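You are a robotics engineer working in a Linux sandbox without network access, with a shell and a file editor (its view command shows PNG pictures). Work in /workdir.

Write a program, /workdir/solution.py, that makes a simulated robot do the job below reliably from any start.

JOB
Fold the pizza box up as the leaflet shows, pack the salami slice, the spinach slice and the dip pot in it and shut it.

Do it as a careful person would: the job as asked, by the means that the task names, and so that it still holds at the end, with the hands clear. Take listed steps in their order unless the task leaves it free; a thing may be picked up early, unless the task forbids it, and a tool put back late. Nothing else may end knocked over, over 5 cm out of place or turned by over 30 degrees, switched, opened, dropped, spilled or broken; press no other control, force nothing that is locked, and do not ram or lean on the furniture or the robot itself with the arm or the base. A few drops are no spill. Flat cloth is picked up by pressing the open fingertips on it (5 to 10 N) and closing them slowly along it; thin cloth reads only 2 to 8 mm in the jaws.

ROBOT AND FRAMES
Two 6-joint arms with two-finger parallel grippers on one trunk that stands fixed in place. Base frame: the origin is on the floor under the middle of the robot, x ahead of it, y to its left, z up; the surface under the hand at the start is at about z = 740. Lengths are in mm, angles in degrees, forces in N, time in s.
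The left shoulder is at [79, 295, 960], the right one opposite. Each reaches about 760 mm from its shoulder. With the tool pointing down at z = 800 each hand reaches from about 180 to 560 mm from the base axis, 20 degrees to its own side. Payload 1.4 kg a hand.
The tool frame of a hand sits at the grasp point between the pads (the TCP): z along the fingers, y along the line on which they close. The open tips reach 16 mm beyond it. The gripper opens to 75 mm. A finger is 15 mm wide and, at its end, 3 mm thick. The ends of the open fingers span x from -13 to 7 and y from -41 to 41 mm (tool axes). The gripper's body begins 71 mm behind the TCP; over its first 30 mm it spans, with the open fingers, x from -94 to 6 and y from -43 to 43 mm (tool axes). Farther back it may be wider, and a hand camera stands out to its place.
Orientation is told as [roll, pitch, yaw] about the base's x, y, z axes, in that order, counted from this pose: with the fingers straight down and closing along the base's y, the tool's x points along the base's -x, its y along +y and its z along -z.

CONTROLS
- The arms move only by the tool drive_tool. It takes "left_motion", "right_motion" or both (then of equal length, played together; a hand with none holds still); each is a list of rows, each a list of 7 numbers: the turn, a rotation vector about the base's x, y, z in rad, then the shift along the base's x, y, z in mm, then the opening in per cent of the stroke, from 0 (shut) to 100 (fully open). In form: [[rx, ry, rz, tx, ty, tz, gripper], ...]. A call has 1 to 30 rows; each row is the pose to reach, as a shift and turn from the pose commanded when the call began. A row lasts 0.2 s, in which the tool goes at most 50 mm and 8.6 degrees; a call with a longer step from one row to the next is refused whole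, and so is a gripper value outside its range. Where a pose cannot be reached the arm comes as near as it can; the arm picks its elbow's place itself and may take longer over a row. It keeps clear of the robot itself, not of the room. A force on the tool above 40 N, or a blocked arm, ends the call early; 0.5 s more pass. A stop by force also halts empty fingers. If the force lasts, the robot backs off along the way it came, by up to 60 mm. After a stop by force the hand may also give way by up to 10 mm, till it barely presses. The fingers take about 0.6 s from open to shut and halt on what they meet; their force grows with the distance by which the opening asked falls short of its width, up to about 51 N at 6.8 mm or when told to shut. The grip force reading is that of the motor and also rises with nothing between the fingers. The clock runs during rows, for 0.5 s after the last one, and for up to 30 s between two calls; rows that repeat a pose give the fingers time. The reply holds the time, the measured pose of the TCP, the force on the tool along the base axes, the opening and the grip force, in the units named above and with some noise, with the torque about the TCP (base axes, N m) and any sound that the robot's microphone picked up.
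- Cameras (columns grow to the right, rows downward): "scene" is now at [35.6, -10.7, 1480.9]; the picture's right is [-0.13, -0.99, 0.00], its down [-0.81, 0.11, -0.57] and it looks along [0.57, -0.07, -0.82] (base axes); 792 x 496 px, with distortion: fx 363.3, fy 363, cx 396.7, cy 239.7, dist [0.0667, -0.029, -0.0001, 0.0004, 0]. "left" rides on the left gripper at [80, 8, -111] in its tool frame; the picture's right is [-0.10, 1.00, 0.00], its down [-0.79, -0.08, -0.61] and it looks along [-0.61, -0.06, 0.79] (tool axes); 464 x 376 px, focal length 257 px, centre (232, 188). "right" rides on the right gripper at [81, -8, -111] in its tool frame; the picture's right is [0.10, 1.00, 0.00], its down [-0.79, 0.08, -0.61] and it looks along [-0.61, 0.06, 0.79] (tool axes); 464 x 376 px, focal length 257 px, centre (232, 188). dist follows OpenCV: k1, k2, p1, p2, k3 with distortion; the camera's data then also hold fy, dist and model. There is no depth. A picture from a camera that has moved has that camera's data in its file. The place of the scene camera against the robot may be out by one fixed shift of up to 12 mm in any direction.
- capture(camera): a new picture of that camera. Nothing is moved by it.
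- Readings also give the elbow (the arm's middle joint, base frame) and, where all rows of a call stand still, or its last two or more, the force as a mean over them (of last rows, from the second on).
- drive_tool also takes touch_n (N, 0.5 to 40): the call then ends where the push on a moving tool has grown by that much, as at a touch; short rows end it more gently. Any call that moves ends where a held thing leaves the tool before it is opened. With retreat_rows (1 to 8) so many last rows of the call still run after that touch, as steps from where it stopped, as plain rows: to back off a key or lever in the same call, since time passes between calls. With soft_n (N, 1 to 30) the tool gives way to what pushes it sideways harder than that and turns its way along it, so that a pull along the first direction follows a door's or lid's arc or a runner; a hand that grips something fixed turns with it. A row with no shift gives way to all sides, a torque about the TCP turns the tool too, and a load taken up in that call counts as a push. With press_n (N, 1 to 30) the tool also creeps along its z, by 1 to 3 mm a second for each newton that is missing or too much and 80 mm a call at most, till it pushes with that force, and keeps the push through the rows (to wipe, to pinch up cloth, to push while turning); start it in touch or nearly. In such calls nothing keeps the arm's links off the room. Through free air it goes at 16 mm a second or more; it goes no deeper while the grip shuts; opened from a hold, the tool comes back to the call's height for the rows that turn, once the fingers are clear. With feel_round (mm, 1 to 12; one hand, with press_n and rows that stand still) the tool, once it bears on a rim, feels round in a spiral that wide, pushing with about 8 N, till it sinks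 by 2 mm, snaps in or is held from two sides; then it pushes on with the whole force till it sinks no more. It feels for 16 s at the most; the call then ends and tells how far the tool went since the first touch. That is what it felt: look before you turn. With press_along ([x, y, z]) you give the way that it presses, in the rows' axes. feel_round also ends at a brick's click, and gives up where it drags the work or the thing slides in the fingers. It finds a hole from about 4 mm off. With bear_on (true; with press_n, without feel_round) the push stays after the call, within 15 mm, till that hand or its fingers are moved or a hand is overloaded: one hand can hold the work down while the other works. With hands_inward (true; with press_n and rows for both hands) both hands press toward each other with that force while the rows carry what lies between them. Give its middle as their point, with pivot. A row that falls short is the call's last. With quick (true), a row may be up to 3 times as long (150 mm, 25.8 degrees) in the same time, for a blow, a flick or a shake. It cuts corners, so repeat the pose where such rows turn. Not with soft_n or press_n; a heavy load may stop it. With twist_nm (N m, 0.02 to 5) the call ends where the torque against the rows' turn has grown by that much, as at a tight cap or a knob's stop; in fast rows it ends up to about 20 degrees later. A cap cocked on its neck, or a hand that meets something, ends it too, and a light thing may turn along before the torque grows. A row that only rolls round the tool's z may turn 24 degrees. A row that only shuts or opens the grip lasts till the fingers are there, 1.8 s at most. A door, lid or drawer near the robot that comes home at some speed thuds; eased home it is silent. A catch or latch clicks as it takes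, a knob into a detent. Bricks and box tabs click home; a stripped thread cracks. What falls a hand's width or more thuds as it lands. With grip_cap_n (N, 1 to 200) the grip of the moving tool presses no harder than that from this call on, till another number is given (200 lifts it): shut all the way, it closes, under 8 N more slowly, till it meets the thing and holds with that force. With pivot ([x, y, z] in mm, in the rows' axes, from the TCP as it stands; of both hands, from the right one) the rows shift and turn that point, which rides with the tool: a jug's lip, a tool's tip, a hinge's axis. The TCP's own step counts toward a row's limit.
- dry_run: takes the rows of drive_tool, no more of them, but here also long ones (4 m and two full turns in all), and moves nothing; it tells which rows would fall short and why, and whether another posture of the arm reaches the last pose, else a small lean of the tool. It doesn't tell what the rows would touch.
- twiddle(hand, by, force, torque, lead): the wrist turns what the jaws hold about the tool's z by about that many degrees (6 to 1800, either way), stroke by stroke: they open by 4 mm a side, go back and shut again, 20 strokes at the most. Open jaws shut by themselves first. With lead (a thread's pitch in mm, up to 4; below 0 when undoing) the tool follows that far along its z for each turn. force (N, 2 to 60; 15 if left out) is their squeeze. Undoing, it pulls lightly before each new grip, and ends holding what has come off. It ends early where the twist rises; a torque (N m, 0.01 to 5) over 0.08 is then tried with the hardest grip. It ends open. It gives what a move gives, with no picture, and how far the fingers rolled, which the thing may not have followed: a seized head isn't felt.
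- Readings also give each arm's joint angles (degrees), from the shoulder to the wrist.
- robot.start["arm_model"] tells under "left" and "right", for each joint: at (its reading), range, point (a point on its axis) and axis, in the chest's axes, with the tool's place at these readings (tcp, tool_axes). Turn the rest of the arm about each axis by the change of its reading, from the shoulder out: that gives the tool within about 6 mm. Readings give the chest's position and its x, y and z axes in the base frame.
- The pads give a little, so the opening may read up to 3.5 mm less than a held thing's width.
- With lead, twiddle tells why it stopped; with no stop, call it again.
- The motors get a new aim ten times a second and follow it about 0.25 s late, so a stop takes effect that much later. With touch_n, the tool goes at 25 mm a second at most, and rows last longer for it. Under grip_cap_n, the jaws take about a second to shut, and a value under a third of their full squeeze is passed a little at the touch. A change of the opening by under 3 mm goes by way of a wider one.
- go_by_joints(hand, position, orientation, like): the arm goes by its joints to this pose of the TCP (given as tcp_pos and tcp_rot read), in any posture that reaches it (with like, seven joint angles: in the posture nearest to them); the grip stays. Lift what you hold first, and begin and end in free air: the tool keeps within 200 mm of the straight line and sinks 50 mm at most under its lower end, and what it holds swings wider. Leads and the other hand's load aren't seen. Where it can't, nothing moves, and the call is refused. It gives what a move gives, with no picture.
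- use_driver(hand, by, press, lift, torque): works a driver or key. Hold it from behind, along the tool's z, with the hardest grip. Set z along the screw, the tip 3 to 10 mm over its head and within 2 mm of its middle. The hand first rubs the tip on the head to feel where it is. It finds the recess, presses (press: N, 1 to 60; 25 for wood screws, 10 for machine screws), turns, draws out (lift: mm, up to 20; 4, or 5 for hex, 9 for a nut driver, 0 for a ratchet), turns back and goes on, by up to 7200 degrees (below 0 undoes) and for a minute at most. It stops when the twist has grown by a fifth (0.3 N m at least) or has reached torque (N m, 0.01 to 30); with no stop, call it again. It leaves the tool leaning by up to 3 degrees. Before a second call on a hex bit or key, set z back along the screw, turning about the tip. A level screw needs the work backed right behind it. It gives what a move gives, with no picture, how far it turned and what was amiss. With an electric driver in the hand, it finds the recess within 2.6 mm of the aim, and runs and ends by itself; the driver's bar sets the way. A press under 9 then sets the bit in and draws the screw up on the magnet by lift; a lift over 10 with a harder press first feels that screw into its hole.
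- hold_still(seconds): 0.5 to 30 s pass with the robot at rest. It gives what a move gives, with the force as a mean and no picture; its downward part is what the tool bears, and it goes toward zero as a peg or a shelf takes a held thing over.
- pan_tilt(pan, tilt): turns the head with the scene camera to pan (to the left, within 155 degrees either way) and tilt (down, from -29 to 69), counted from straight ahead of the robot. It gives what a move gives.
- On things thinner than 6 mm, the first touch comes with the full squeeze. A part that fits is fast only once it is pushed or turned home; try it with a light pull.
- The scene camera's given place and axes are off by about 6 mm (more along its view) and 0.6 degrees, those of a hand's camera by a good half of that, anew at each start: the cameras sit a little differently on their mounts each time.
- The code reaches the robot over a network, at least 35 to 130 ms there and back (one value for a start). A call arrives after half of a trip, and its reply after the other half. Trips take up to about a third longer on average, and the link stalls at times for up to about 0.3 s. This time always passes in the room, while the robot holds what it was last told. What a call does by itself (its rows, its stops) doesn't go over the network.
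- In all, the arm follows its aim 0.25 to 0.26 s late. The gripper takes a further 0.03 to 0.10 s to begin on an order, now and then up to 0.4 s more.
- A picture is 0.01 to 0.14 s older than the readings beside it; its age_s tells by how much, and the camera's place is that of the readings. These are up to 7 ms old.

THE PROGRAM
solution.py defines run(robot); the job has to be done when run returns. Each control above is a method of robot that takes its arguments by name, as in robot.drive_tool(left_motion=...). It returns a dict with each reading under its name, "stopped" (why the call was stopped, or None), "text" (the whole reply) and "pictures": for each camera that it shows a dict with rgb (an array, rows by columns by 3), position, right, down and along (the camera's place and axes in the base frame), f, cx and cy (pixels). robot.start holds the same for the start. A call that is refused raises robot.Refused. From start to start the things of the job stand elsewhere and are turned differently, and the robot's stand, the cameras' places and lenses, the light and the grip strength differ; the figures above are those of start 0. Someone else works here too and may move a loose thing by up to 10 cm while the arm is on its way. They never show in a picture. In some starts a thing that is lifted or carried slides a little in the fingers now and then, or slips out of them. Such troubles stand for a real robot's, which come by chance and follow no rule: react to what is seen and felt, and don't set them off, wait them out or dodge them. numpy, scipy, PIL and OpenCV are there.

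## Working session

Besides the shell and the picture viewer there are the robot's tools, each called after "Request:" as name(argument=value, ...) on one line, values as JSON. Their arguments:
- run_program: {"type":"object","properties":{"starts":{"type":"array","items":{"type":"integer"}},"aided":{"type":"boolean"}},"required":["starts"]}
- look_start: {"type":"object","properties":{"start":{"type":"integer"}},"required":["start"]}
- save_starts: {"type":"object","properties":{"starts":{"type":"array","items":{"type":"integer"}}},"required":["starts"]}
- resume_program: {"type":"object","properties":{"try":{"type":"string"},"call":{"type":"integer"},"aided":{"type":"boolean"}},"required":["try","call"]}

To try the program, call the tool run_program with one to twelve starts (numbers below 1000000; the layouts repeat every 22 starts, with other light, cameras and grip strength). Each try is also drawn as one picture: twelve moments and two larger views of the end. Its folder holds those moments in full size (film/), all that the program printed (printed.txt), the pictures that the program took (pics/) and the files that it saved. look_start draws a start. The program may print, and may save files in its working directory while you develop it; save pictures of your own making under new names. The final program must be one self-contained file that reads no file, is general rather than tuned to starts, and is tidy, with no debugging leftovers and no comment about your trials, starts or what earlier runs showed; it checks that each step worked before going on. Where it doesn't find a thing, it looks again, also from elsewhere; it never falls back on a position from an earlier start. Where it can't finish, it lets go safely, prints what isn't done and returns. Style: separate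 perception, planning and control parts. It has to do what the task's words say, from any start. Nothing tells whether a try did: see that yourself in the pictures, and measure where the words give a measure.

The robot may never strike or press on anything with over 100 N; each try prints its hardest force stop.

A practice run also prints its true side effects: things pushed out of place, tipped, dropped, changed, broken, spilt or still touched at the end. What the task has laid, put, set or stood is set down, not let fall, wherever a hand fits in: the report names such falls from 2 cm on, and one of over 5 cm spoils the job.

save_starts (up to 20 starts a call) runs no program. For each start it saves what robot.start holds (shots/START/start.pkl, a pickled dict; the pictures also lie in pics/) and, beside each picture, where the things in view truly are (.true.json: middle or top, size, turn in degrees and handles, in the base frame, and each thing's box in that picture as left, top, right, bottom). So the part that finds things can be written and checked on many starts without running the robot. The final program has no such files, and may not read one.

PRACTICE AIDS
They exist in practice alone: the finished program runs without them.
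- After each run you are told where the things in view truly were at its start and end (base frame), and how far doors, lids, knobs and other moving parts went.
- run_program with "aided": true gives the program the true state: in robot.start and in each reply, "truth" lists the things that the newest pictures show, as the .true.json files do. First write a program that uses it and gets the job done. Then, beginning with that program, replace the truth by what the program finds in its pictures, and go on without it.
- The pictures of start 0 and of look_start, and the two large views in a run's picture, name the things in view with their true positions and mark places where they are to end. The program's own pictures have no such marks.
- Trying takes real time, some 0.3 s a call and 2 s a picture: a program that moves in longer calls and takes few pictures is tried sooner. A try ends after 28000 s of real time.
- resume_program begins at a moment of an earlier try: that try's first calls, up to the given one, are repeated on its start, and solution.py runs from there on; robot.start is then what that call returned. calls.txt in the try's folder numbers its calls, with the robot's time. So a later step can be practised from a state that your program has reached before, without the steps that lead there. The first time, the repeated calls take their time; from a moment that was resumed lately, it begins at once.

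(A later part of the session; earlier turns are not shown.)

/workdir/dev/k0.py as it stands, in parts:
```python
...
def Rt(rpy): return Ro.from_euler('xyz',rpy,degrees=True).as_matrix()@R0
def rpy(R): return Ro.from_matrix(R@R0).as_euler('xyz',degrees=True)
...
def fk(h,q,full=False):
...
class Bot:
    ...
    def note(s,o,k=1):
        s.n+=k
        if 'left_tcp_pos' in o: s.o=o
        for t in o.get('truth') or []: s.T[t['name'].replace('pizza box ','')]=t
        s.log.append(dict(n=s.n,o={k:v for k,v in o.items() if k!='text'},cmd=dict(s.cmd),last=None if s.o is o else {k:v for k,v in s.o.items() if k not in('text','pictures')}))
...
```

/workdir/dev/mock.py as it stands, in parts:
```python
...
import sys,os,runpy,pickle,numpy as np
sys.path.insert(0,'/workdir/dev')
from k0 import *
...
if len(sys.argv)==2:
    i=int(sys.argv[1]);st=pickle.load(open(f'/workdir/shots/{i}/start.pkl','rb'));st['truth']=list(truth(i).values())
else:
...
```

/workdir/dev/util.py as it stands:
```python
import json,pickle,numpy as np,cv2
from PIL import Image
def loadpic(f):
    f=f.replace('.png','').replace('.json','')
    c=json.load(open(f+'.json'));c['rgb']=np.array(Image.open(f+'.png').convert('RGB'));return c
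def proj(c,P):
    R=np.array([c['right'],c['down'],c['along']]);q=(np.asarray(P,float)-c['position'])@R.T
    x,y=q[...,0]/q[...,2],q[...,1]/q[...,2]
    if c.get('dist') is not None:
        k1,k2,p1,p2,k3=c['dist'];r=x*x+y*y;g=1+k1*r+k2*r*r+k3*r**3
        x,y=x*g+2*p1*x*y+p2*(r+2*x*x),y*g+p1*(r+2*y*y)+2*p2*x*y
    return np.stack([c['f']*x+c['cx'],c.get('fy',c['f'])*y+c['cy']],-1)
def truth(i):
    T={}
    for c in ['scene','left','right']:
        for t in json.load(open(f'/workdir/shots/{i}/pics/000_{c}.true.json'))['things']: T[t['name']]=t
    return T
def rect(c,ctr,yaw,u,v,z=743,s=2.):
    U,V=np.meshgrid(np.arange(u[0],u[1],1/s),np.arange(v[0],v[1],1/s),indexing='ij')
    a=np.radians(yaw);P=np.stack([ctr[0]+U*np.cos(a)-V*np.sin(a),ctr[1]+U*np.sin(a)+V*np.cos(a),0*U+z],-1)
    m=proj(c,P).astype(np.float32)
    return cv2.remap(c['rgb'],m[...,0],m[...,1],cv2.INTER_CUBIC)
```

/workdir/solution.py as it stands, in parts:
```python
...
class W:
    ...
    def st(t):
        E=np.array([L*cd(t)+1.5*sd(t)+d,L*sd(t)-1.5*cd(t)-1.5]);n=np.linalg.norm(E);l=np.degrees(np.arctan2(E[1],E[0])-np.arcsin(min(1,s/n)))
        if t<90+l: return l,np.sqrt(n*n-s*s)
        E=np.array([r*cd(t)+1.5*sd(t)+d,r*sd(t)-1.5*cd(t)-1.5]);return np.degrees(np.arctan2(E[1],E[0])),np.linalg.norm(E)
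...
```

View /tmp/a.png

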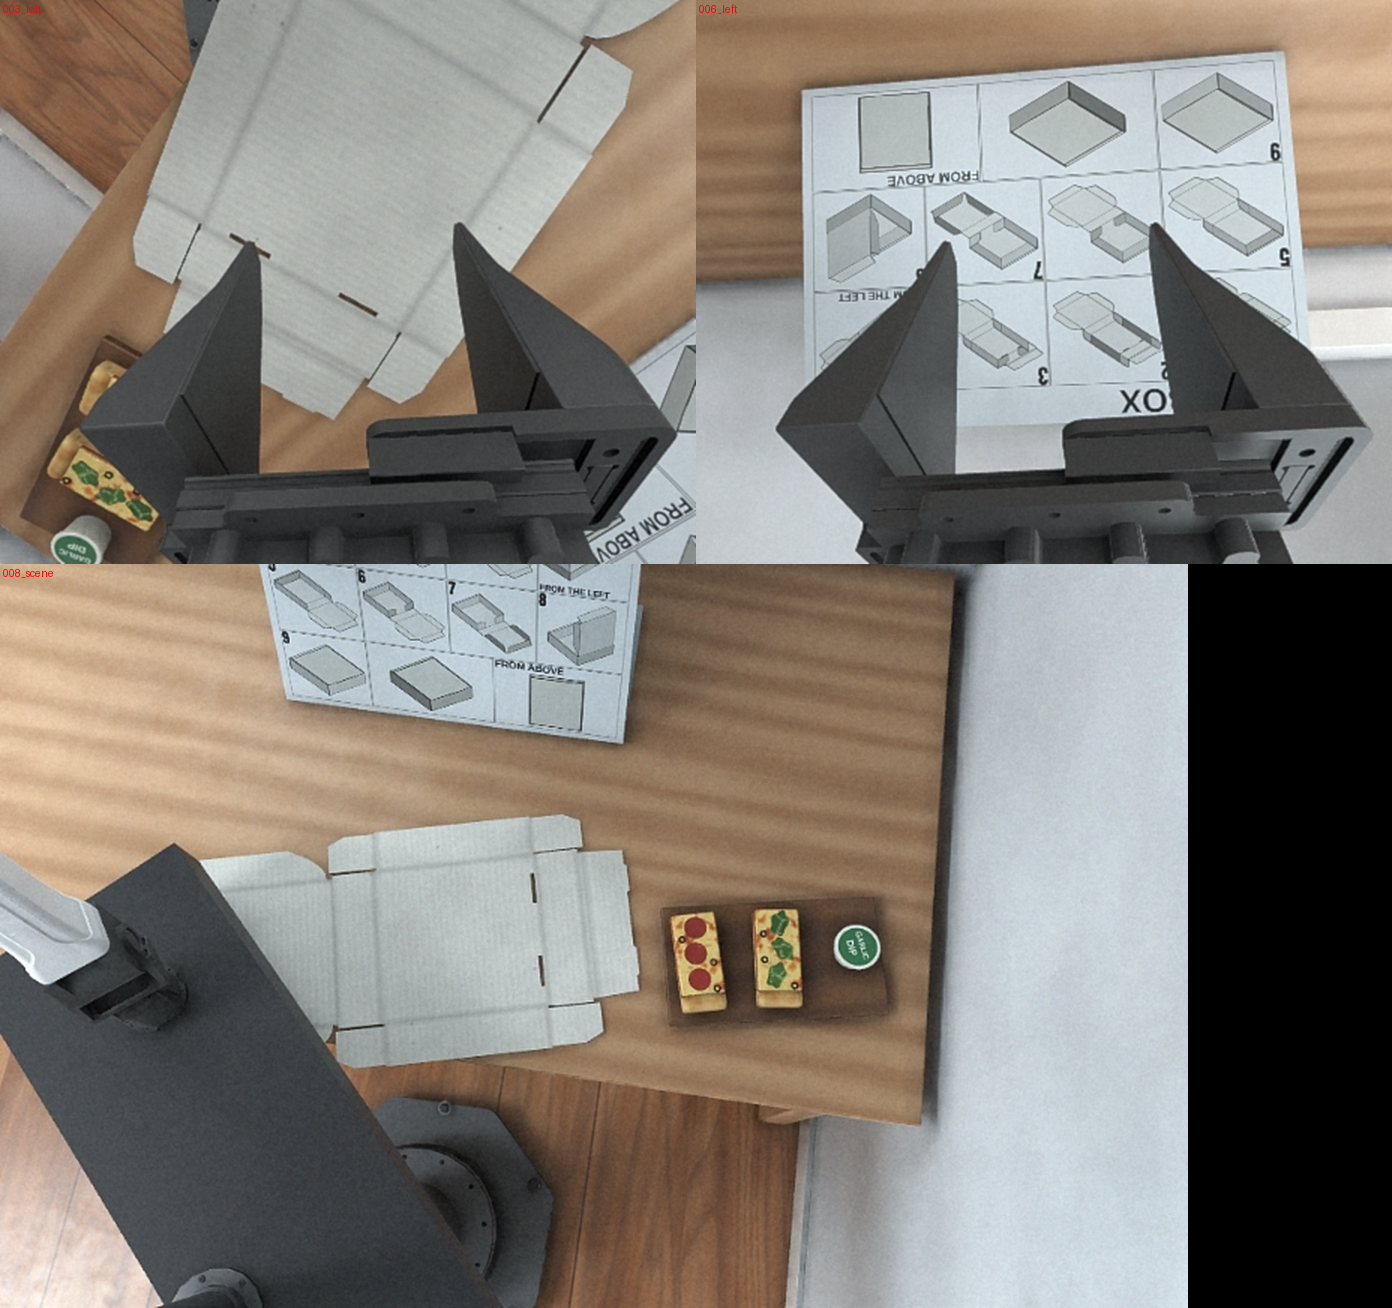

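```bash
cd /workdir/dev; cat > /tmp/t.py <<'E'
import pickle,numpy as np,sys
sys.path.insert(0,'/workdir/dev')
from util import *
for i in range(22):
    s=pickle.load(open(f'/workdir/shots/{i}/start.pkl','rb'));T=truth(i)
    f=lambda k:(tuple(int(v) for v in T[k]['centre'][:2]),int(T[k]['yaw'])) if k in T else None
    print(i,np.round(s['chest position']).astype(int).tolist() if 'chest position' in s else [k for k in s if 'chest' in k],T['pizza box']['foot_top_z'][0],*[str(f(k)).replace(' ','') for k in('pizza box','pizza box leaflet','salami slice','spinach slice','dip pot')])
print(T['pizza box leaflet'],T['salami slice'],T['dip pot'],s.keys())
E
python3 /tmp/t.py
```

```text
0 [0, 0, 960] 740.0 ((328,199),45) ((551,371),-45) ((583,-88),-50) ((655,-33),-56) ((722,24),-43)
1 [0, 0, 960] 740.0 ((401,229),56) None ((579,-32),-115) ((659,-73),-121) ((739,-110),-108)
2 [0, 0, 960] 740.0 ((393,113),47) None ((577,-106),-117) ((655,-151),-123) ((734,-191),-110)
3 [0, 0, 960] 740.0 ((352,240),75) None ((653,136),174) ((639,47),168) ((631,-41),-179)
4 [0, 0, 960] 740.0 ((282,148),56) ((475,394),-42) ((652,-135),66) ((572,-94),60) ((491,-59),73)
5 [0, 0, 960] 740.0 ((345,177),41) None ((637,-143),32) ((593,-65),26) ((545,9),39)
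6 [0, 0, 960] 740.0 ((380,190),80) None ((590,-153),-20) ((626,-70),-26) ((657,13),-13)
7 [0, 0, 960] 740.0 ((326,204),47) ((548,453),-49) ((503,-44),-115) ((582,-86),-121) ((662,-124),-108)
8 [0, 0, 960] 740.0 ((391,165),40) None ((681,-9),133) ((612,-67),127) ((547,-127),140)
9 [0, 0, 960] 740.0 ((342,168),25) ((589,397),-40) ((680,-197),70) ((597,-162),64) ((514,-132),77)
10 [0, 0, 960] 740.0 ((363,156),55) None ((501,-143),-49) ((572,-88),-55) ((638,-30),-42)
11 [0, 0, 960] 740.0 ((355,139),27) None ((687,-49),132) ((617,-105),126) ((552,-165),139)
12 [0, 0, 960] 740.0 ((349,164),65) None ((712,-8),137) ((648,-70),131) ((588,-135),144)
13 [0, 0, 960] 740.0 ((392,114),71) None ((686,10),171) ((668,-78),165) ((654,-165),178)
14 [0, 0, 960] 740.0 ((397,80),58) None ((682,-104),-2) ((690,-14),-8) ((693,74),5)
15 [0, 0, 960] 740.0 ((322,103),24) None ((590,-319),62) ((513,-273),56) ((435,-232),69)
16 [0, 0, 960] 740.0 ((396,28),29) None ((472,-278),-94) ((561,-289),-100) ((649,-295),-87)
17 [0, 0, 960] 740.0 ((423,220),47) None ((692,52),157) ((653,-29),151) ((618,-110),164)
18 [0, 0, 960] 740.0 ((308,70),48) None ((654,-290),38) ((602,-216),32) ((547,-148),45)
19 [0, 0, 960] 740.0 ((356,25),39) None ((658,-64),166) ((631,-150),160) ((610,-236),173)
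20 [0, 0, 960] 740.0 ((429,125),64) None ((699,-28),158) ((660,-110),152) ((626,-191),165)
21 [0, 0, 960] 740.0 ((349,197),59) None ((548,4),-121) ((623,-46),-127) ((699,-91),-114)Traceback (most recent call last):
  File "/tmp/t.py", line 8, in <module>
    print(T['pizza box leaflet'],T['salami slice'],T['dip pot'],s.keys())
          ~^^^^^^^^^^^^^^^^^^^^^
KeyError: 'pizza box leaflet'
```

```bash
mkdir -p /workdir/src; cd /workdir/src; cat > a_geom.py <<'E'
"""Folds a pizza box from its flat blank, packs two slices and a dip pot in it and shuts it.

Parts: geometry and models, perception, planning, control, and the job itself.
Lengths are in mm, angles in degrees, forces in N. Poses are 4 x 4 matrices.
The box frame lies on the table under the middle of the box's floor:
x to the box's right, y toward the lid, z up.
"""
import itertools
from dataclasses import dataclass, field, replace

import cv2
import numpy as np
from scipy.optimize import least_squares
from scipy.spatial.transform import Rotation

# =====================================================================================
# Geometry and models
# =====================================================================================

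X, Y, UP = np.eye(3)
NOWHERE = np.zeros(3)
HANDS = ("left", "right")
TABLE = 740.0


def sind(angle):
    return np.sin(np.radians(angle))


def cosd(angle):
    return np.cos(np.radians(angle))


def atand(rise, run):
    return np.degrees(np.arctan2(rise, run))


def unit(vector):
    vector = np.asarray(vector, float)
    return vector / np.linalg.norm(vector, axis=-1, keepdims=True)


def turn(axis, angle):
    """Rotation matrix about an axis; an array of angles gives an array of matrices."""
    cross = np.cross(np.eye(3), unit(axis))
    angle = np.asarray(angle, float)[..., None, None]
    return np.eye(3) + sind(angle) * cross + (1 - cosd(angle)) * (cross @ cross)


def from_vector(degrees):
    return Rotation.from_rotvec(degrees, degrees=True).as_matrix()


def to_vector(matrix):
    return Rotation.from_matrix(matrix).as_rotvec(degrees=True)


def frame(z, x):
    """Axes with the given z, and x as near as may be to the given one."""
    z, x = unit(z), np.asarray(x, float)
    x = unit(x - z * (x @ z))
    return np.column_stack([x, np.cross(z, x), z])


def pose(axes, place):
    axes, place = np.asarray(axes), np.asarray(place)
    result = np.zeros(np.broadcast_shapes(axes.shape[:-2], place.shape[:-1]) + (4, 4))
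    result[..., :3, :3], result[..., :3, 3], result[..., 3, 3] = axes, place, 1
    return result


def shift(vector):
    return pose(np.eye(3), vector)


def on_table(x, y, yaw, height=0.0):
    return pose(turn(UP, yaw), [x, y, TABLE + height])


def yaw_of(matrix):
    return atand(matrix[1, 0], matrix[0, 0])


def carry(where, points):
    """Points given in a frame, in the axes in which that frame is given."""
    return np.asarray(points, float) @ where[:3, :3].T + where[:3, 3]


invert = np.linalg.inv
STROKE = 75.0
TIP = shift([0, 0, 16.0])


def hand_balls(side):
    """Balls that cover a hand: x, y, z from between the fingertips, radius, share of the gap in y."""
    finger = [(0, 1, -8, 6), (-9, 3, -26, 9), (-4, 6, -50, 11), (-30, 6, -50, 13),
              (-6, 11, -74, 14), (-40, 11, -72, 14), (-78, 11, -76, 15)]
    balls = [(x, s * y, z, r, s / 2) for x, y, z, r in finger for s in (-1, 1)]
    balls += [(x, y, -96, 14, 0) for x in (-84, -44, -5) for y in (-29, 0, 29)]
    balls += [(-44, 0, z, 32, 0) for z in (-128, -160, -192)]
    balls += [(88, 8 * side, -133, 20, 0), (25, 3 * side, -137, 9, 0), (52, 5 * side, -137, 9, 0)]
    return np.array(balls, float)


class Arm:
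    """One arm's kinematics. Poses are those of the point between the fingertips."""

    LOW = np.array([-148, -88, 22, -88, 2, -118.0])
    HIGH = np.array([173, 118, 175, 88, 178, 118.0])
    STIFFNESS = np.radians([80, 80, 80, 10, 10, 10.0]) * 1000
    UPPER, FORE, BEND, WRIST = 264.0, 252.24, 13.76, 74.1
    HAND = np.array([43.9, 0, 182.3])

    def __init__(self, name):
        self.name = name
        self.side = 1.0 if name == "left" else -1.0
        self.base = np.array([60, 300 * self.side, 960.0])
        self.offsets = np.zeros(6)
        self.shape = hand_balls(self.side)
        self.radii = np.r_[self.shape[:, 3], 33, 33, 30, [37] * 10]

    def chain(self, q):
        """The tip's pose, and a point on each joint's axis and that axis, at joint angles q."""
        q, s = np.asarray(q, float), self.side
        swing = turn(UP, -s * q[..., 0])
        upper, fore, wrist = (swing @ turn(Y, q[..., 1:k].sum(-1)) for k in (2, 3, 4))
        hand = wrist @ turn(X, -s * (q[..., 4] - 90)) @ turn(UP, -s * q[..., 5])
        shoulder = self.base + 20 * swing[..., 0]
        elbow = shoulder + self.UPPER * upper[..., 2]
        pitch = elbow + fore @ np.array([-60, 0, 245.0])
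        yaw = pitch + self.WRIST * wrist[..., 2]
        points = np.stack([self.base + 0 * shoulder, shoulder, elbow, pitch, yaw, yaw], -2)
        axes = np.stack([-s * swing[..., 2], *[swing[..., 1]] * 3, -s * wrist[..., 0], -s * hand[..., 2]], -2)
        return pose(hand, yaw + hand @ self.HAND), points, axes

    def forward(self, q):
        return self.chain(q)[0]

    def joints(self, tip):
        """Joint angles for a tip pose; beyond reach the elbow comes out below its range."""
        s, axes = self.side, tip[..., :3, :3]
        centre = tip[..., :3, 3] - axes @ self.HAND - self.base
        swing = atand(centre[..., 1], centre[..., 0])
        axes = turn(UP, -swing) @ axes
        pitch = atand(axes[..., 0, 2], axes[..., 2, 2]) % 360
        lean = np.degrees(np.arcsin(np.clip(axes[..., 1, 2], -1, 1)))
        axes = turn(X, lean) @ turn(Y, -pitch) @ axes
        roll = atand(axes[..., 1, 0], axes[..., 0, 0])
        out = np.hypot(centre[..., 0], centre[..., 1]) - 20 - self.WRIST * sind(pitch)
        rise = centre[..., 2] - self.WRIST * cosd(pitch)
        stretch = (out ** 2 + rise ** 2 - self.UPPER ** 2 - self.FORE ** 2) / (2 * self.UPPER * self.FORE)
        bend = np.degrees(np.arccos(np.clip(stretch, -1, 1)))
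        lift = atand(out, rise) - atand(self.FORE * sind(bend), self.UPPER + self.FORE * cosd(bend))
        elbow = bend + self.BEND - 40 * np.maximum(stretch - 1, 0)
        return np.stack([-s * swing, lift, elbow, pitch - lift - elbow, 90 + s * lean, -s * roll], -1)

    def slack(self, q):
        """Degrees left to the nearest end of a joint's range."""
        return np.minimum(q - self.LOW, self.HIGH - q).min(-1)

    def aim(self, q, force, point):
        """The angles to ask of the soft joints so that, standing at q, they exert a force at a point."""
        _, points, axes = self.chain(q)
        levers = np.cross(axes, point[..., None, :] - points)
        return q - self.offsets + (levers * force[..., None, :]).sum(-1) / self.STIFFNESS

    def balls(self, q, gap):
        """Middles of the balls (of size self.radii) that cover hand, wrist and forearm."""
        tip, points, axes = self.chain(q)
        local = self.shape[:, :3] + np.asarray(gap, float)[..., None, None] * self.shape[:, 4:] * Y
        hand = local @ np.swapaxes(tip[..., :3, :3], -1, -2) + tip[..., None, :3, 3]
        elbow, pitch, yaw = (points[..., k, :] for k in (2, 3, 4))
        rest = [yaw + self.side * d * axes[..., 4, :] for d in (45, 75, 0)]
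        rest += [pitch + d * axes[..., 3, :] for d in (-12, 12)]
        rest += [pitch + t * (elbow - pitch) for t in np.linspace(0.13, 1, 8)]
        return np.concatenate([hand, np.stack(rest, -2)], -2)


ARMS = {name: Arm(name) for name in HANDS}
CARD = 3.0


@dataclass
class Panel:
    """A panel of the flat blank: its crease's middle, the way out from it, and its outline."""
    parent: str
    crease: tuple
    out: tuple
    outline: list


def blank():
    def whole(half):
        return half + [(-x, y) for x, y in half[::-1]]

    panels = {
        "floor": Panel("", (0, 0), (1, 0), whole([(91.5, -96.5), (91.5, 96.5)])),
        "front wall": Panel("floor", (0, -96.5), (0, -1), whole([(93, -145.5), (93, -96.5)])),
        "wall top": Panel("front wall", (0, -145.5), (0, -1), whole([(89, -152.5), (89, -145.5)])),
        "inner wall": Panel("wall top", (0, -152.5), (0, -1), whole(
            [(33, -199.5), (33, -202.3), (68, -202.3), (68, -199.5), (86, -199.5), (89, -152.5)])),
        "back wall": Panel("floor", (0, 96.5), (0, 1), whole([(91.5, 96.5), (91.5, 145.5)])),
        "lid": Panel("back wall", (0, 145.5), (0, 1), whole([(87, 145.5), (87, 329)])),
        "lid flap": Panel("lid", (0, 329), (0, 1), whole([(82, 329), (71, 369)])),
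    }
    for name, s in (("right", 1), ("left", -1)):
        def mirror(*points):
            return [(s * x, y) for x, y in points][::s]

        side = name + " side"
        panels[side] = Panel("floor", (s * 91.5, 0), (s, 0), mirror(
            (91.5, -93.5), (141, -93.5), (141, 93.5), (91.5, 93.5)))
        panels[name + " front ear"] = Panel(side, (s * 116, -93.5), (0, -1), mirror(
            (94, -93.5), (94, -153.5), (128, -153.5), (139.3, -133), (139.3, -93.5)))
        panels[name + " back ear"] = Panel(side, (s * 116, 93.5), (0, 1), mirror(
            (94, 93.5), (139.3, 93.5), (139.3, 128), (128, 148.5), (94, 148.5)))
        panels[name + " lid wing"] = Panel("lid", (s * 87, 250), (s, 0), mirror(
            (87, 148), (100, 154), (112, 167), (121, 181), (128, 196), (128, 308), (87, 322)))
    return panels


PANELS = blank()
E
cat > c_plan.py <<'E'


# =====================================================================================
# Planning
# =====================================================================================

@dataclass
class Key:
    """A moment of a hand's way: where a fingertip is (finger -1 or 1 along the tool's y,
    0 for the middle), the tool's axes, the gap, and the force that this tip exerts."""
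    point: np.ndarray
    axes: np.ndarray
    gap: float
    force: np.ndarray = field(default_factory=NOWHERE.copy)
    finger: int = 0
    shut: bool = False

    def tip(self):
        return pose(self.axes, self.point - self.axes[:, 1] * self.finger * self.gap / 2)

    def placed(self, where):
        axes = where[:3, :3]
        return replace(self, point=carry(where, self.point), axes=axes @ self.axes, force=axes @ self.force)

    def moved(self, by, **changes):
        return replace(self, point=self.point + by, **changes)

    def but(self, **changes):
        return replace(self, **changes)


class Flap:
    """How one hand stands up a panel that lies flat on the table, in the box frame.

    The hand straddles the panel and leans about the crease. `slide` picks the place along
    the crease, `facing` the side of the camera and `tilt` a slant along the crease."""

    PRESS, LEAN, SPRING = 20.0, 47.0, 430.0

    def __init__(self, name, facing, tilt, slide):
        panel = PANELS[name]
        self.out = np.array([*panel.out, 0.0])
        self.axis = np.cross(self.out, UP)
        self.origin = np.array([*panel.crease, CARD / 2]) + slide * self.axis
        self.length = 47.0 if name == "inner wall" else np.max((np.array(panel.outline) - panel.crease) @ panel.out)
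        self.upright = frame(-UP * cosd(tilt) - facing * self.axis * sind(tilt), facing * self.axis)
        self.outer = int(np.sign(self.upright[:, 1] @ self.out))

    def key(self, radius, angle, lean, gap, down=0.0, finger=0, off=0.0, shut=False):
        """A tip `radius` from the crease on the panel raised by `angle`, `off` its middle plane."""
        point = self.origin + turn(self.axis, angle) @ (radius * self.out + off * UP)
        return Key(point, turn(self.axis, lean) @ self.upright, gap, -down * UP, finger * self.outer, shut)

    def reach(self):
        """Sets the outer tip on the table beside the edge and slides it up against it."""
        beside = self.key(self.length + 9, 0, -9, self.length - 2, finger=1, off=-CARD / 2)
        return [beside.moved(75 * UP), beside.moved(10 * UP), beside.but(force=-2 * UP),
                beside.moved(-14 * self.out, force=-2 * UP - self.out)]

    def crimp(self, leans, shut=True):
        """Inner tip on the panel near the crease, outer pad on the edge; the panel follows the lean."""
        return [self.key(4, max(lean, 0), lean, self.length - 4, self.PRESS, -1, CARD / 2, shut) for lean in leans]

    def lift(self):
        return self.crimp(np.linspace(2, self.LEAN, 7))

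    def regrip(self, rest):
        return self.crimp([rest + 8]) + [self.key(0, 0, lean, self.length + 10, 5, -1, CARD / 2)
                                         for lean in (rest + 4, rest, -3)]

    def stand(self, rest):
        """The edge sticks on the outer pad while the jaws shut, which stands the panel up between them."""
        depth = self.length * sind(rest) - 1
        keys = [self.key(self.length, angle, 0, max(depth * cosd(angle) / sind(angle) - 2, 0), 4, 1, -CARD / 2)
                .moved(-depth * UP) for angle in np.linspace(rest, 90, 9)]
        return keys + [self.pinch(self.length - depth, 90)] * 2

    def pinch(self, radius, angle, down=4.0):
        return self.key(radius, angle, angle - 90, CARD, down, shut=True)

    def bend(self, radius, angle):
        """Leans the pinched panel over, then lets the outer tip press it on to `angle`."""
        last = min(angle, 90 + self.LEAN)
        keys = [self.pinch(radius, a, 4 + (a - 90) / 6) for a in np.linspace(90, last, 8)[1:]]
        if angle > last:
            height = radius * sind(angle) - CARD / 2 * (cosd(angle) + 1)
            clear = (self.length - radius) * sind(angle - last) + CARD
            gap = max(height / sind(self.LEAN) - 2.5, clear)
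            low = self.key(radius, angle, self.LEAN, gap, 18, 1, -CARD / 2)
            keys += [low.but(force=low.force - 2 * self.out)] * 4
        return keys

    def ease(self, radius, rest):
        """Follows the panel back to where it rests."""
        return [self.pinch(radius, a, 3 + max(a - rest, 0) / 6) for a in np.linspace(90 + self.LEAN, rest, 7)]

    def leave(self, radius, rest):
        loose = self.key(radius, rest, max(rest - 90, -9), 24)
        return [loose, loose, loose.moved(45 * UP)]

    def outline(self):
        radius = self.length - 16
        return self.reach()[::3] + self.crimp([-3, 22, self.LEAN]) + self.bend(radius, 160)[-5::4]


BEAM = np.array([[-65, -405, 798], [160, 405, 893.0]])


def box_distance(points, low, high):
    outside = np.maximum(low - points, points - high)
    return np.linalg.norm(np.maximum(outside, 0), axis=-1) + np.minimum(outside.max(-1), 0)


class Room:
    """What the arms have to keep clear of."""

    def __init__(self):
        self.leaflet = None

    def trunk(self, balls):
        distance = box_distance(balls, *BEAM)
        for arm in ARMS.values():
            distance = np.minimum(distance, box_distance(balls, arm.base - [10, 10, 70], arm.base + 10) - 45)
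        return distance

    def fixtures(self, balls):
        """The leaflet is a wedge behind its foot line."""
        x, y, z = np.moveaxis(carry(invert(self.leaflet), balls), -1, 0)
        faces = np.stack([z * sind(20) - y * cosd(20), z - 265, np.abs(x) - 210], -1)
        return np.linalg.norm(np.maximum(faces, 0), axis=-1) + np.minimum(faces.max(-1), 0)

    def margin(self, arm, q, gap, aim=None, other=None):
        """The least of the joints' slack in degrees and half the clearance in mm, for each posture."""
        balls = arm.balls(q, gap)
        clear = np.minimum(self.trunk(balls), self.fixtures(balls) - 10) - arm.radii
        clear[..., 6:] = np.minimum(clear[..., 6:], (balls[..., 2] - TABLE - arm.radii)[..., 6:] * 2)
        aim = q - arm.offsets if aim is None else aim
        clear = np.minimum(clear, self.trunk(arm.balls(aim, gap)) - arm.radii)
        if other is not None:
            apart = np.linalg.norm(balls[..., None, :] - other, axis=-1) - arm.radii
            clear = np.minimum(clear, apart.min(-1) - arm.radii - 10)
        return np.minimum(np.minimum(arm.slack(aim), arm.slack(q - arm.offsets)), clear.min(-1) / 2)

    def rate(self, arm, keys, where, other=None):
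        """The margin along a way given in the frame `where` (or in each of an array of frames)."""
        where = where[..., None, :, :]
        q = arm.joints(where @ np.array([key.tip() for key in keys]))
        forces = (where[..., :3, :3] @ np.array([key.force for key in keys])[..., None])[..., 0]
        points = (where @ np.array([[*key.point, 1] for key in keys])[..., None])[..., :3, 0]
        margin = self.margin(arm, q, [key.gap for key in keys], arm.aim(q, forces, points), other).min(-1)
        return np.where(np.abs(np.diff(q[..., 5], axis=-1)).max(-1, initial=0) > 120, -50, margin)
E
cat > /tmp/t.py <<'E'
exec(open('/workdir/src/a_geom.py').read()+open('/workdir/src/c_plan.py').read())
import sys,time;sys.path.insert(0,'/workdir/dev')
import k0
from util import truth
for h in HANDS:
    q=np.array([20,10,90,50,70,40.]);p,R=k0.fk(h,q);T=ARMS[h].forward(q);print(np.abs(T-pose(R,p)@TIP).max(),ARMS[h].joints(T).round(2))
room=Room();room.leaflet=on_table(560,385,-45)@shift([0,-96,0])
t0=time.time()
for i in range(22):
    t=truth(i)['pizza box'];B=on_table(*t['centre'][:2],t['yaw']);out=[]
    for n in('right side','left side','inner wall'):
        out.append(max((int(room.rate(ARMS[h],Flap(n,f,ti,s).outline(),B)),h[0],f,ti,s) for h in HANDS for f in(1,-1) for ti in(-15,0,15) for s in((-50,0,50) if 'side' in n else (-20,20))))
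    print(i,*out)
print(time.time()-t0)
E
python3 /tmp/t.py
```

```text
4.263256414560601e-14 [20. 10. 90. 50. 70. 40.]
4.263256414560601e-14 [20. 10. 90. 50. 70. 40.]
0 (16, 'l', -1, 15, 50) (15, 'l', 1, 0, -50) (10, 'l', 1, 15, -20)
1 (-18, 'l', -1, 15, -50) (0, 'l', 1, -15, 50) (-13, 'l', -1, -15, 20)
2 (25, 'l', -1, 15, 50) (25, 'l', 1, 15, -50) (4, 'r', 1, 15, 20)
3 (-3, 'l', -1, 15, 0) (8, 'l', 1, -15, 50) (-4, 'l', -1, -15, -20)
4 (19, 'l', -1, 0, 50) (13, 'l', 1, -15, -50) (15, 'r', 1, 15, 20)
5 (21, 'l', -1, 15, 50) (17, 'l', 1, 0, -50) (10, 'l', -1, -15, -20)
6 (9, 'l', -1, 15, -50) (20, 'l', 1, 15, -50) (-18, 'l', 1, -15, 20)
7 (14, 'l', -1, 15, 50) (15, 'l', 1, 0, -50) (11, 'l', 1, 15, -20)
8 (11, 'l', -1, 15, 50) (24, 'l', 1, 15, -50) (-11, 'r', 1, 15, 20)
9 (20, 'l', -1, 15, 50) (9, 'l', 1, 0, -50) (11, 'l', 1, 15, -20)
10 (20, 'l', -1, 15, 0) (21, 'l', 1, 0, -50) (-15, 'r', 1, 15, 20)
11 (25, 'l', -1, 15, 50) (10, 'l', 1, 0, 0) (10, 'l', -1, -15, -20)
12 (17, 'l', -1, 15, 0) (21, 'l', 1, 0, -50) (-16, 'l', 1, 15, -20)
13 (24, 'l', -1, 15, 0) (25, 'l', 1, 15, -50) (-20, 'r', -1, -15, 20)
14 (25, 'l', -1, 15, 50) (25, 'l', 1, 15, -50) (-17, 'r', 1, 15, 20)
15 (19, 'l', -1, 0, 0) (5, 'l', 1, 0, -50) (13, 'r', 1, 15, 20)
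16 (25, 'l', -1, 15, -50) (17, 'l', 1, 15, -50) (25, 'r', 1, 15, 20)
17 (-24, 'l', -1, 15, 50) (-1, 'l', 1, -15, 50) (-14, 'l', -1, -15, 20)
18 (21, 'l', -1, 0, 50) (7, 'l', 1, 0, -50) (25, 'r', 1, 15, -20)
19 (25, 'l', -1, 15, 50) (11, 'l', 1, 0, 0) (25, 'r', 1, 15, 20)
20 (15, 'l', -1, 15, -50) (25, 'l', 1, 15, 0) (-26, 'r', -1, -15, 20)
21 (9, 'l', -1, 15, 0) (20, 'l', 1, 0, -50) (-2, 'l', -1, -15, -20)
6.299935817718506
```

```bash
cd /workdir/src; cat >> c_plan.py <<'E'

    def route(self, arm, start, goal, gap, other, things):
        """A way by the joints through free air, above `things` (points) and clear of the other arm."""
        def margins(q):
            balls = arm.balls(q, gap)
            over = balls[..., 2] - TABLE - 45
            if len(things):
                over = np.minimum(over, np.linalg.norm(balls[..., None, :] - things, axis=-1).min(-1) - 8)
            return np.minimum(self.margin(arm, q, gap, other=other), (over - arm.radii).min(-1) / 2)

        def fill(corners):
            legs = []
            for a, b in zip(corners, corners[1:]):
                tips = arm.forward(np.linspace(a, b, 9))
                way = np.linalg.norm(np.diff(tips[:, :3, 3], axis=0), axis=1).max() * 8
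                spin = np.linalg.norm(to_vector(tips[1:, :3, :3] @ np.swapaxes(tips[:-1, :3, :3], 1, 2)), axis=1).max() * 8
                legs.append(np.linspace(a, b, int(max(way / 30, spin / 7)) + 2)[1:])
            return np.vstack(legs)

        def raised(q, by):
            return q + np.array([0, -0.6, -0.4, min(1, (80 - q[3]) / by), 0, 0]) * by

        enough = min(8, margins(np.array([start, goal])).min() - 0.5)
        middle = (start + goal) / 2
        detours = [[], [raised(middle, 10)], [raised(start, 12), raised(goal, 12)],
                   [raised(start, 30), raised(goal, 30)], [raised(start, 15), PARKED, raised(goal, 15)]]
        dice = np.random.default_rng(0)
        detours += [[raised(middle, 20) + dice.normal(0, 20, 6)] for _ in range(60)]
        best = (-np.inf, None)
        for detour in detours:
            way = fill([start, *detour, goal])
            best = max(best, (margins(way).min(), way), key=lambda pair: pair[0])
            if best[0] >= enough:
                break
        return best[1]


PARKED = np.array([0, -20, 100, 70, 90, 0.0])
E
cat > d_ctrl.py <<'E'


# =====================================================================================
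# Control
# =====================================================================================

class Trouble(Exception):
    """A move or a step did not go as planned."""


class Driver:
    """Turns keys into the robot's rows and keeps track of what each arm was last told."""

    DOWNWARD = np.diag([-1.0, 1, -1])

    def __init__(self, robot):
        self.robot, self.reply = robot, robot.start
        self.told = {hand: self.reading(hand) for hand in HANDS}
        self.opening = {hand: min(self.gap(hand), STROKE) for hand in HANDS}

    def reading(self, hand):
        axes = Rotation.from_euler("xyz", self.reply[hand + "_tcp_rot"], degrees=True).as_matrix()
        return pose(axes @ self.DOWNWARD, self.reply[hand + "_tcp_pos"])

    def read_joints(self, hand):
        return ARMS[hand].joints(self.reading(hand) @ TIP)

    def joints(self, hand):
        return self.read_joints(hand) + ARMS[hand].offsets

    def tip(self, hand):
        return ARMS[hand].forward(self.joints(hand))

    def gap(self, hand):
        return self.reply[hand + "_finger_gap"]

    def balls(self, hand):
        return ARMS[hand].balls(self.joints(hand), self.gap(hand))

    def play(self, hand, keys, where, speed=30.0, **options):
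        """Moves a hand through keys given in the frame `where`, by at most `speed` mm a row."""
        arm, aims = ARMS[hand], []
        for key in keys:
            key = key.placed(where)
            aims.append((arm.aim(arm.joints(key.tip()), key.force, key.point), 0 if key.shut else key.gap))
        self.follow(hand, aims, speed, **options)

    def follow(self, hand, aims, speed=45.0, **options):
        """Moves a hand through pairs of joint aims and openings."""
        rows, before, opened = [], self.told[hand], self.opening[hand]
        for q, opening in aims:
            goal = ARMS[hand].forward(q) @ invert(TIP)
            step, spin = goal[:3, 3] - before[:3, 3], to_vector(goal[:3, :3] @ before[:3, :3].T)
            count = int(max(np.linalg.norm(step) / speed, np.linalg.norm(spin) / 8)) + 1
            for t in np.arange(1, count + 1) / count:
                rows.append((pose(from_vector(t * spin) @ before[:3, :3], before[:3, 3] + t * step),
                             opened + t * (opening - opened)))
            before, opened = goal, opening
        for first in range(0, len(rows), 30):
            self.send(hand, rows[first:first + 30], options)

    def send(self, hand, rows, options):
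        start = self.told[hand]
        motion = [[*np.radians(to_vector(goal[:3, :3] @ start[:3, :3].T)), *(goal[:3, 3] - start[:3, 3]),
                   np.clip(100 * opening / STROKE, 0, 100)] for goal, opening in rows]
        try:
            self.reply = self.robot.drive_tool(**{hand + "_motion": np.array(motion).tolist()}, **options)
        except self.robot.Refused as refusal:
            raise Trouble(f"a move of the {hand} hand was refused: {refusal}")
        self.told[hand], self.opening[hand] = rows[-1]
        if self.reply["stopped"] or "out of reach" in self.reply["text"]:
            self.told[hand] = self.reading(hand)
            raise Trouble(f"the {hand} hand stopped short: {self.reply['stopped'] or 'out of reach'}")

    def grip(self, hand, opening, **options):
        self.send(hand, [(self.told[hand], opening)], options)
E
cat > ../dev/tap.py <<'E'


# ---------------- dev only ----------------
import pickle
class Tap:
    def __init__(s,r):
        s.r=r;s.start=r.start;s.Refused=r.Refused;s.n=0;s.T={};s.log=[];s.f=open('log.txt','w');s.prev={};s.note(r.start,'start',{})
        global TAP;TAP=s
    def say(s,*a): print(*a,file=s.f,flush=True)
    def box(s):
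        t=s.T['pizza box'];return on_table(*t['centre'][:2],t['yaw'])
    def angle(s,n): return s.T[n]['now']
    def note(s,o,name,k):
        for t in o.get('truth') or []: s.T[t['name'].replace('pizza box ','')]=t
        if 'left_tcp_pos' in o: s.o=o
        s.log.append(dict(n=s.n,o={k:v for k,v in s.o.items() if k not in('pictures','truth')},T=dict(s.T)))
        out=[s.n]
        for h in HANDS:
            if h+'_motion' in k:
                out+=[h[0],'g%.0f/%.0f'%(o[h+'_finger_gap'],o[h+'_gripper_force'])]
                if 'pizza box' in s.T:
                    B=invert(s.box());d=Driver.__new__(Driver);d.reply=o
                    out+=['F%d,%d,%d'%tuple((B[:3,:3]@o[h+'_wrist_force']).round()),'@%d,%d,%d'%tuple((B@d.tip(h))[:3,3].round())]
        for n,t in s.T.items():
            v='%.0f'%t['now'] if 'now' in t else '%d,%d,%d'%(*t['centre'][:2],t['yaw'])+('/%d'%t['tilt'] if t.get('tilt') else '') if n=='pizza box' else None
            if v in('-0','1','-1'): v='0'
            if v and s.prev.get(n,'0')!=v: out.append(''.join(w[0] for w in n.split())+'='+v)
            s.prev[n]=v
        ex=[l for l in o.get('text','').split('\n') if l and not l.startswith(('left_','right_','clock','chest','head','left joints','right joints'))]
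        if name in('drive_tool','hold_still'): out+=ex
        if len(out)>1: s.say(*out)
    def __getattr__(s,name):
        def call(**k):
            o=getattr(s.r,name)(**k);s.n+=1;s.note(o,name,k);return o
        return call
def run(robot):
    t=Tap(robot)
    try: main(t)
    except Trouble as e: t.say('TROUBLE',e)
    finally: pickle.dump(t.log,open('log.pkl','wb'))
E
cat > ../dev/x0.py <<'E'
class Ex:
    def __init__(s,t):
        s.t=t;s.d=Driver(t);s.room=Room();s.room.leaflet=on_table(560,385,-45)@shift([0,-96,0])
        ARMS['left'].offsets=np.array([0.54,-0.7,1.5,-2.16,1.68,0.37]);ARMS['right'].offsets=np.array([-1.36,0.55,-1.33,3.6,0.18,-0.88])
    def other(s,h): return s.d.balls('left' if h=='right' else 'right')
    def travel(s,h,q,gap):
        a=ARMS[h];s.d.follow(h,[(x-a.offsets,gap) for x in s.room.route(a,s.d.joints(h),q,gap,s.other(h),[])])
    def to(s,h,key): s.travel(h,ARMS[h].joints(s.t.box()@key.tip()),key.gap)
    def park(s,h): s.travel(h,PARKED,s.d.opening[h])
    def cap(s,*c):
        for x in c: s.t.capture(camera=x)
    def pick(s,n,slides,hands=HANDS):
        r,h,*v=max((int(s.room.rate(ARMS[h],Flap(n,f,ti,sl).outline(),s.t.box()))-abs(ti)*.5-abs(sl)*.15,h,f,ti,sl) for h in hands for f in(1,-1) for ti in(-16,-8,0,8,16) for sl in slides)
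        s.t.say(n,r,h,v);return h,Flap(n,*v)
    def raise_(s,h,f):
        d,B=s.d,s.t.box
        s.to(h,f.reach()[0]);d.play(h,f.reach()[:3],B(),15);d.play(h,f.reach()[3:],B(),4)
        W=B();d.play(h,f.crimp([-3],False),W,12);d.grip(h,0,grip_cap_n=15)
        d.play(h,f.lift(),W);d.play(h,f.regrip(19),W,grip_cap_n=200)
        d.play(h,f.stand(19),B())
        return (invert(B())@d.tip(h))[2,3]-1.5
    def flap(s,n,angle,slides=(-40,0,40),hands=HANDS):
        h,f=s.pick(n,slides,hands);r=s.raise_(h,f);d,W=s.d,s.t.box();rest=.64*(angle-16)
        d.play(h,f.bend(r,angle),W);s.cap(h);d.play(h,f.ease(r,rest),W);d.play(h,f.leave(r,rest),s.t.box())
E
cat > ../dev/mk <<'E'
#!/bin/bash
cd /workdir; cat src/a_geom.py src/c_plan.py src/d_ctrl.py dev/tap.py $(for f in "$@"; do echo dev/$f.py; done) > solution.py
E
chmod +x ../dev/mk
cat > ../dev/mock.py <<'E'
"""offline kinematic check: python3 mock.py START | python3 mock.py RUNNO CALL"""
import sys,os,runpy,pickle,glob,numpy as np
sys.path.insert(0,'/workdir/dev')
from k0 import Rt,rpy,Ro,margin,HANDS
from util import truth
class Mock:
    class Refused(Exception): pass
    def __init__(s,st): s.start=st;s.o=dict(st);s.n=0
    def out(s): s.n+=1;s.o=dict(s.o,text='',stopped=None);return s.o
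    def drive_tool(s,**k):
        for h in HANDS:
            if h+'_motion' in k:
                p,R=np.array(s.o[h+'_tcp_pos']),Rt(s.o[h+'_tcp_rot']);s.o=dict(s.o)
                m=min(margin(h,p+r[3:6],Ro.from_rotvec(r[:3]).as_matrix()@R) for r in k[h+'_motion']);r=k[h+'_motion'][-1]
                if m<0: print(s.n+1,'UNREACHABLE',h,m)
                s.o[h+'_tcp_pos']=list(p+r[3:6]);s.o[h+'_tcp_rot']=list(rpy(Ro.from_rotvec(r[:3]).as_matrix()@R));s.o[h+'_finger_gap']=r[6]*.75
        return s.out()
    def capture(s,camera): return dict(s.out(),pictures={camera:None})
    def __getattr__(s,n): return lambda **k:s.out()
if len(sys.argv)==2:
    i=int(sys.argv[1]);st=pickle.load(open(f'/workdir/shots/{i}/start.pkl','rb'));st['truth']=list(truth(i).values())
else:
    L=pickle.load(open(glob.glob(f'/workdir/runs/{int(sys.argv[1]):03d}_*')[0]+'/log.pkl','rb'));e=L[int(sys.argv[2])];st=dict(e['o'],text='',truth=list(e['T'].values()))
os.chdir('/tmp');runpy.run_path('/workdir/solution.py')['run'](Mock(st))
print(*[l for l in open('log.txt') if not l[0].isdigit()],'mock done')
E
cat > ../dev/lg <<'E'
#!/usr/bin/env python3
import sys,glob
R=sorted(glob.glob('/workdir/runs/*'))[-1] if len(sys.argv)<2 or sys.argv[1]=='-' else glob.glob(f'/workdir/runs/{int(sys.argv[1]):03d}_*')[0]
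print(R);print(open(R+'/log.txt').read())
E
cat > ../dev/x1.py <<'E'
def main(t):
    e=Ex(t);e.park('right');e.park('left');e.cap('scene')
    e.flap('right side',158);e.flap('left side',158);e.cap('scene')
E
cd ../dev; ./mk x0 x1; python3 mock.py 2
```

```text
right side 20.0 left [-1, 8, 0]
 left side 18.0 left [1, 0, 0]
 mock done
```

Request:
run_program(starts=[2], aided=true)

```text
start 2: the program ran to its end; ended at 23 s after 10 calls; force stops 0; side effects: none; picture: runs/015_start2/film.png
truly, at the start (base frame, mm): pizza box middle [393.0, 113.0, 741.0], turned 47.0 degrees; salami slice middle [577.0, -106.0, 760.0], turned -117.0 degrees; pizza box inside top [391.0, 114.0, 743.0], turned 47.0 degrees; spinach slice middle [655.0, -151.0, 760.0], turned -123.0 degrees; dip pot middle [734.0, -191.0, 762.0], turned -110.0 degrees; pizza box left front ear middle [402.0, -56.0, 741.0], turned to -0.0 degrees (shut 90.0, open 0.0); pizza box left back ear middle [225.0, 111.0, 741.0], turned to 0.0 degrees (shut 90.0, open 0.0); pizza box left side middle [313.0, 28.0, 741.0], turned to 0.0 degrees (shut 90.0, open 0.0); pizza box back wall middle [304.0, 196.0, 741.0], turned to -0.0 degrees (shut 90.0, open 0.0); pizza box left lid wing middle [144.0, 200.0, 741.0], turned to 0.0 degrees (shut 90.0, open 0.0); pizza box inner wall middle [521.0, -8.0, 741.0], turned to 0.0 degrees (shut 90.0, open 0.0); pizza box wall top middle [501.0, 10.0, 741.0], turned to -0.0 degrees (shut 90.0, open 0.0); pizza box front wall middle [481.0, 30.0, 741.0], turned to -0.0 degrees (shut 90.0, open 0.0); pizza box lid middle [220.0, 275.0, 741.0], turned to 0.0 degrees (shut 90.0, open 0.0); pizza box right back ear middle [384.0, 280.0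, 741.0], turned to 0.0 degrees (shut 90.0, open 0.0); pizza box right side middle [472.0, 197.0, 741.0], turned to 0.0 degrees (shut 90.0, open 0.0)
truly, at the end (base frame, mm): pizza box middle [394.0, 113.0, 742.0], turned 47.0 degrees; salami slice middle [577.0, -106.0, 760.0], turned -117.0 degrees; pizza box inside top [393.0, 114.0, 743.0], turned 47.0 degrees; spinach slice middle [655.0, -151.0, 760.0], turned -123.0 degrees; dip pot middle [734.0, -191.0, 762.0], turned -110.0 degrees; pizza box right side middle [473.0, 198.0, 748.0], turned to 14.9 degrees (shut 90.0, open 0.0); pizza box right back ear middle [385.0, 280.0, 748.0], turned to 0.1 degrees (shut 90.0, open 0.0); pizza box right front ear middle [563.0, 114.0, 748.0], turned to 0.0 degrees (shut 90.0, open 0.0); pizza box back wall middle [306.0, 196.0, 742.0], turned to 0.0 degrees (shut 90.0, open 0.0); pizza box front wall middle [483.0, 31.0, 742.0], turned to 0.1 degrees (shut 90.0, open 0.0); pizza box wall top middle [503.0, 12.0, 742.0], turned to -0.0 degrees (shut 90.0, open 0.0); pizza box inner wall middle [524.0, -7.0, 742.0], turned to -0.0 degrees (shut 90.0, open 0.0); pizza box left side middle [315.0, 28.0, 742.0], turned to -0.0 degrees (shut 90.0, open 0.0); pizza box leaflet middle [605.0, 340.0, 873.0], turned -40.0 degrees; pizza box right lid wing middle [291.0, 355.0, 742.0], turned to 0.1 degrees (shut 90.0, open 0.0); pizza box left back ear middle [227.0, 111.0, 742.0], turned to 0.0 degrees (shut 90.0, open 0.0)
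truly, parts that move: pizza box left front ear turns from 90 (shut) to 0 (open) degrees: -0 at the start, -0 to -0 on the way, -0 at the end; pizza box left back ear turns from 90 (shut) to 0 (open) degrees: 0 at the start, 0 to 0 on the way, 0 at the end; pizza box left side turns from 90 (shut) to 0 (open) degrees: 0 at the start, 0 to 0 on the way, -0 at the end; pizza box back wall turns from 90 (shut) to 0 (open) degrees: -0 at the start, -0 to 0.1 on the way, 0 at the end; pizza box left lid wing turns from 90 (shut) to 0 (open) degrees: 0 at the start, 0 to 0 on the way, 0 at the end; pizza box inner wall turns from 90 (shut) to 0 (open) degrees: 0 at the start, 0 to 0 on the way, -0 at the end; pizza box wall top turns from 90 (shut) to 0 (open) degrees: -0 at the start, -0 to -0 on the way, -0 at the end; pizza box front wall turns from 90 (shut) to 0 (open) degrees: -0 at the start, -0 to 0.1 on the way, 0.1 at the end
```

```bash
/workdir/dev/lg
```

```text
/workdir/runs/015_start2
0 pb=393,113,47
1 r g75/0 F0,2,-2 @-357,-220,324
2 l g75/0 F-1,0,-1 @78,187,325
right side 20.0 left [-1, 8, 0]
4 l g47/0 F-4,6,-1 @126,2,79
5 l g47/0 F-3,3,3 @127,3,3
6 l g47/0 F6,-5,0 @119,1,3
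7 l g46/2 F1,-2,18 @120,4,-1
8 l g46/14 F0,-1,17 @120,4,-1
9 l g45/10 F2,0,20 @107,3,18 rs=48
10 l g0/26 F0,0,0 @105,1,14 pb=394,113,47 rs=15 stopped in row 3 (left hand): the held thing left the tool; the commanded pose is now the measured one
TROUBLE the left hand stopped short: stopped in row 3 (left hand): the held thing left the tool; the commanded pose is now the measured one
```

```bash
cd /workdir/dev; sed -i 's/on_table(560,385,-45)/on_table(605,340,-40)/; s/f.regrip(19),W,grip_cap_n=200)/f.regrip(19),W)/; s/f.stand(19),B())/f.stand(19),B(),grip_cap_n=200)/' x0.py; ./mk x0 x1
```

```text
(no output)
```

Request:
run_program(starts=[2], aided=true)

```text
start 2: the program ran to its end; ended at 61 s after 28 calls; force stops 0; side effects: none; picture: runs/016_start2/film.png
truly, at the start (base frame, mm): pizza box middle [393.0, 113.0, 741.0], turned 47.0 degrees; salami slice middle [577.0, -106.0, 760.0], turned -117.0 degrees; pizza box inside top [391.0, 114.0, 743.0], turned 47.0 degrees; spinach slice middle [655.0, -151.0, 760.0], turned -123.0 degrees; dip pot middle [734.0, -191.0, 762.0], turned -110.0 degrees; pizza box left front ear middle [402.0, -56.0, 741.0], turned to -0.0 degrees (shut 90.0, open 0.0); pizza box left back ear middle [225.0, 111.0, 741.0], turned to 0.0 degrees (shut 90.0, open 0.0); pizza box left side middle [313.0, 28.0, 741.0], turned to 0.0 degrees (shut 90.0, open 0.0); pizza box back wall middle [304.0, 196.0, 741.0], turned to -0.0 degrees (shut 90.0, open 0.0); pizza box left lid wing middle [144.0, 200.0, 741.0], turned to 0.0 degrees (shut 90.0, open 0.0); pizza box inner wall middle [521.0, -8.0, 741.0], turned to 0.0 degrees (shut 90.0, open 0.0); pizza box wall top middle [501.0, 10.0, 741.0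], turned to -0.0 degrees (shut 90.0, open 0.0); pizza box front wall middle [481.0, 30.0, 741.0], turned to -0.0 degrees (shut 90.0, open 0.0); pizza box lid middle [220.0, 275.0, 741.0], turned to 0.0 degrees (shut 90.0, open 0.0); pizza box right back ear middle [384.0, 280.0, 741.0], turned to 0.0 degrees (shut 90.0, open 0.0); pizza box right side middle [472.0, 197.0, 741.0], turned to 0.0 degrees (shut 90.0, open 0.0)
truly, at the end (base frame, mm): pizza box middle [391.0, 114.0, 741.0], turned 47.0 degrees; salami slice middle [577.0, -106.0, 760.0], turned -117.0 degrees; pizza box inside top [390.0, 115.0, 743.0], turned 47.0 degrees; spinach slice middle [655.0, -151.0, 760.0], turned -123.0 degrees; dip pot middle [734.0, -191.0, 762.0], turned -110.0 degrees; pizza box left side middle [312.0, 29.0, 743.0], turned to 3.2 degrees (shut 90.0, open 0.0); pizza box left back ear middle [224.0, 112.0, 743.0], turned to 0.3 degrees (shut 90.0, open 0.0); pizza box left front ear middle [401.0, -54.0, 743.0], turned to 0.3 degrees (shut 90.0, open 0.0); pizza box back wall middle [302.0, 197.0, 742.0], turned to 0.0 degrees (shut 90.0, open 0.0); pizza box front wall middle [479.0, 31.0, 742.0], turned to 0.3 degrees (shut 90.0, open 0.0); pizza box wall top middle [500.0, 12.0, 742.0], turned to -0.0 degrees (shut 90.0, open 0.0); pizza box right side middle [458.0, 186.0, 765.0], turned to 74.7 degrees (shut 90.0, open 0.0); pizza box inner wall middle [520.0, -6.0, 742.0], turned to -0.0 degrees (shut 90.0, open 0.0); pizza box right front ear middle [547.0, 102.0, 765.0], turned to -0.7 degrees (shut 90.0, open 0.0); pizza box left lid wing middle [143.0, 201.0, 742.0], turned to 0.0 degrees (shut 90.0, open 0.0); pizza box lid middle [218.0, 276.0, 742.0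], turned to -0.0 degrees (shut 90.0, open 0.0)
truly, parts that move: pizza box left front ear turns from 90 (shut) to 0 (open) degrees: -0 at the start, -0 to 0.3 on the way, 0.3 at the end; pizza box left back ear turns from 90 (shut) to 0 (open) degrees: 0 at the start, 0 to 0.3 on the way, 0.3 at the end; pizza box left side turns from 90 (shut) to 0 (open) degrees: 0 at the start, 0 to 3.2 on the way, 3.2 at the end; pizza box back wall turns from 90 (shut) to 0 (open) degrees: -0 at the start, -0 to 0.2 on the way, 0 at the end; pizza box left lid wing turns from 90 (shut) to 0 (open) degrees: 0 at the start, 0 to 0 on the way, 0 at the end; pizza box inner wall turns from 90 (shut) to 0 (open) degrees: 0 at the start, 0 to 0 on the way, -0 at the end; pizza box wall top turns from 90 (shut) to 0 (open) degrees: -0 at the start, -0 to -0 on the way, -0 at the end; pizza box front wall turns from 90 (shut) to 0 (open) degrees: -0 at the start, -0 to 0.4 on the way, 0.3 at the end
```

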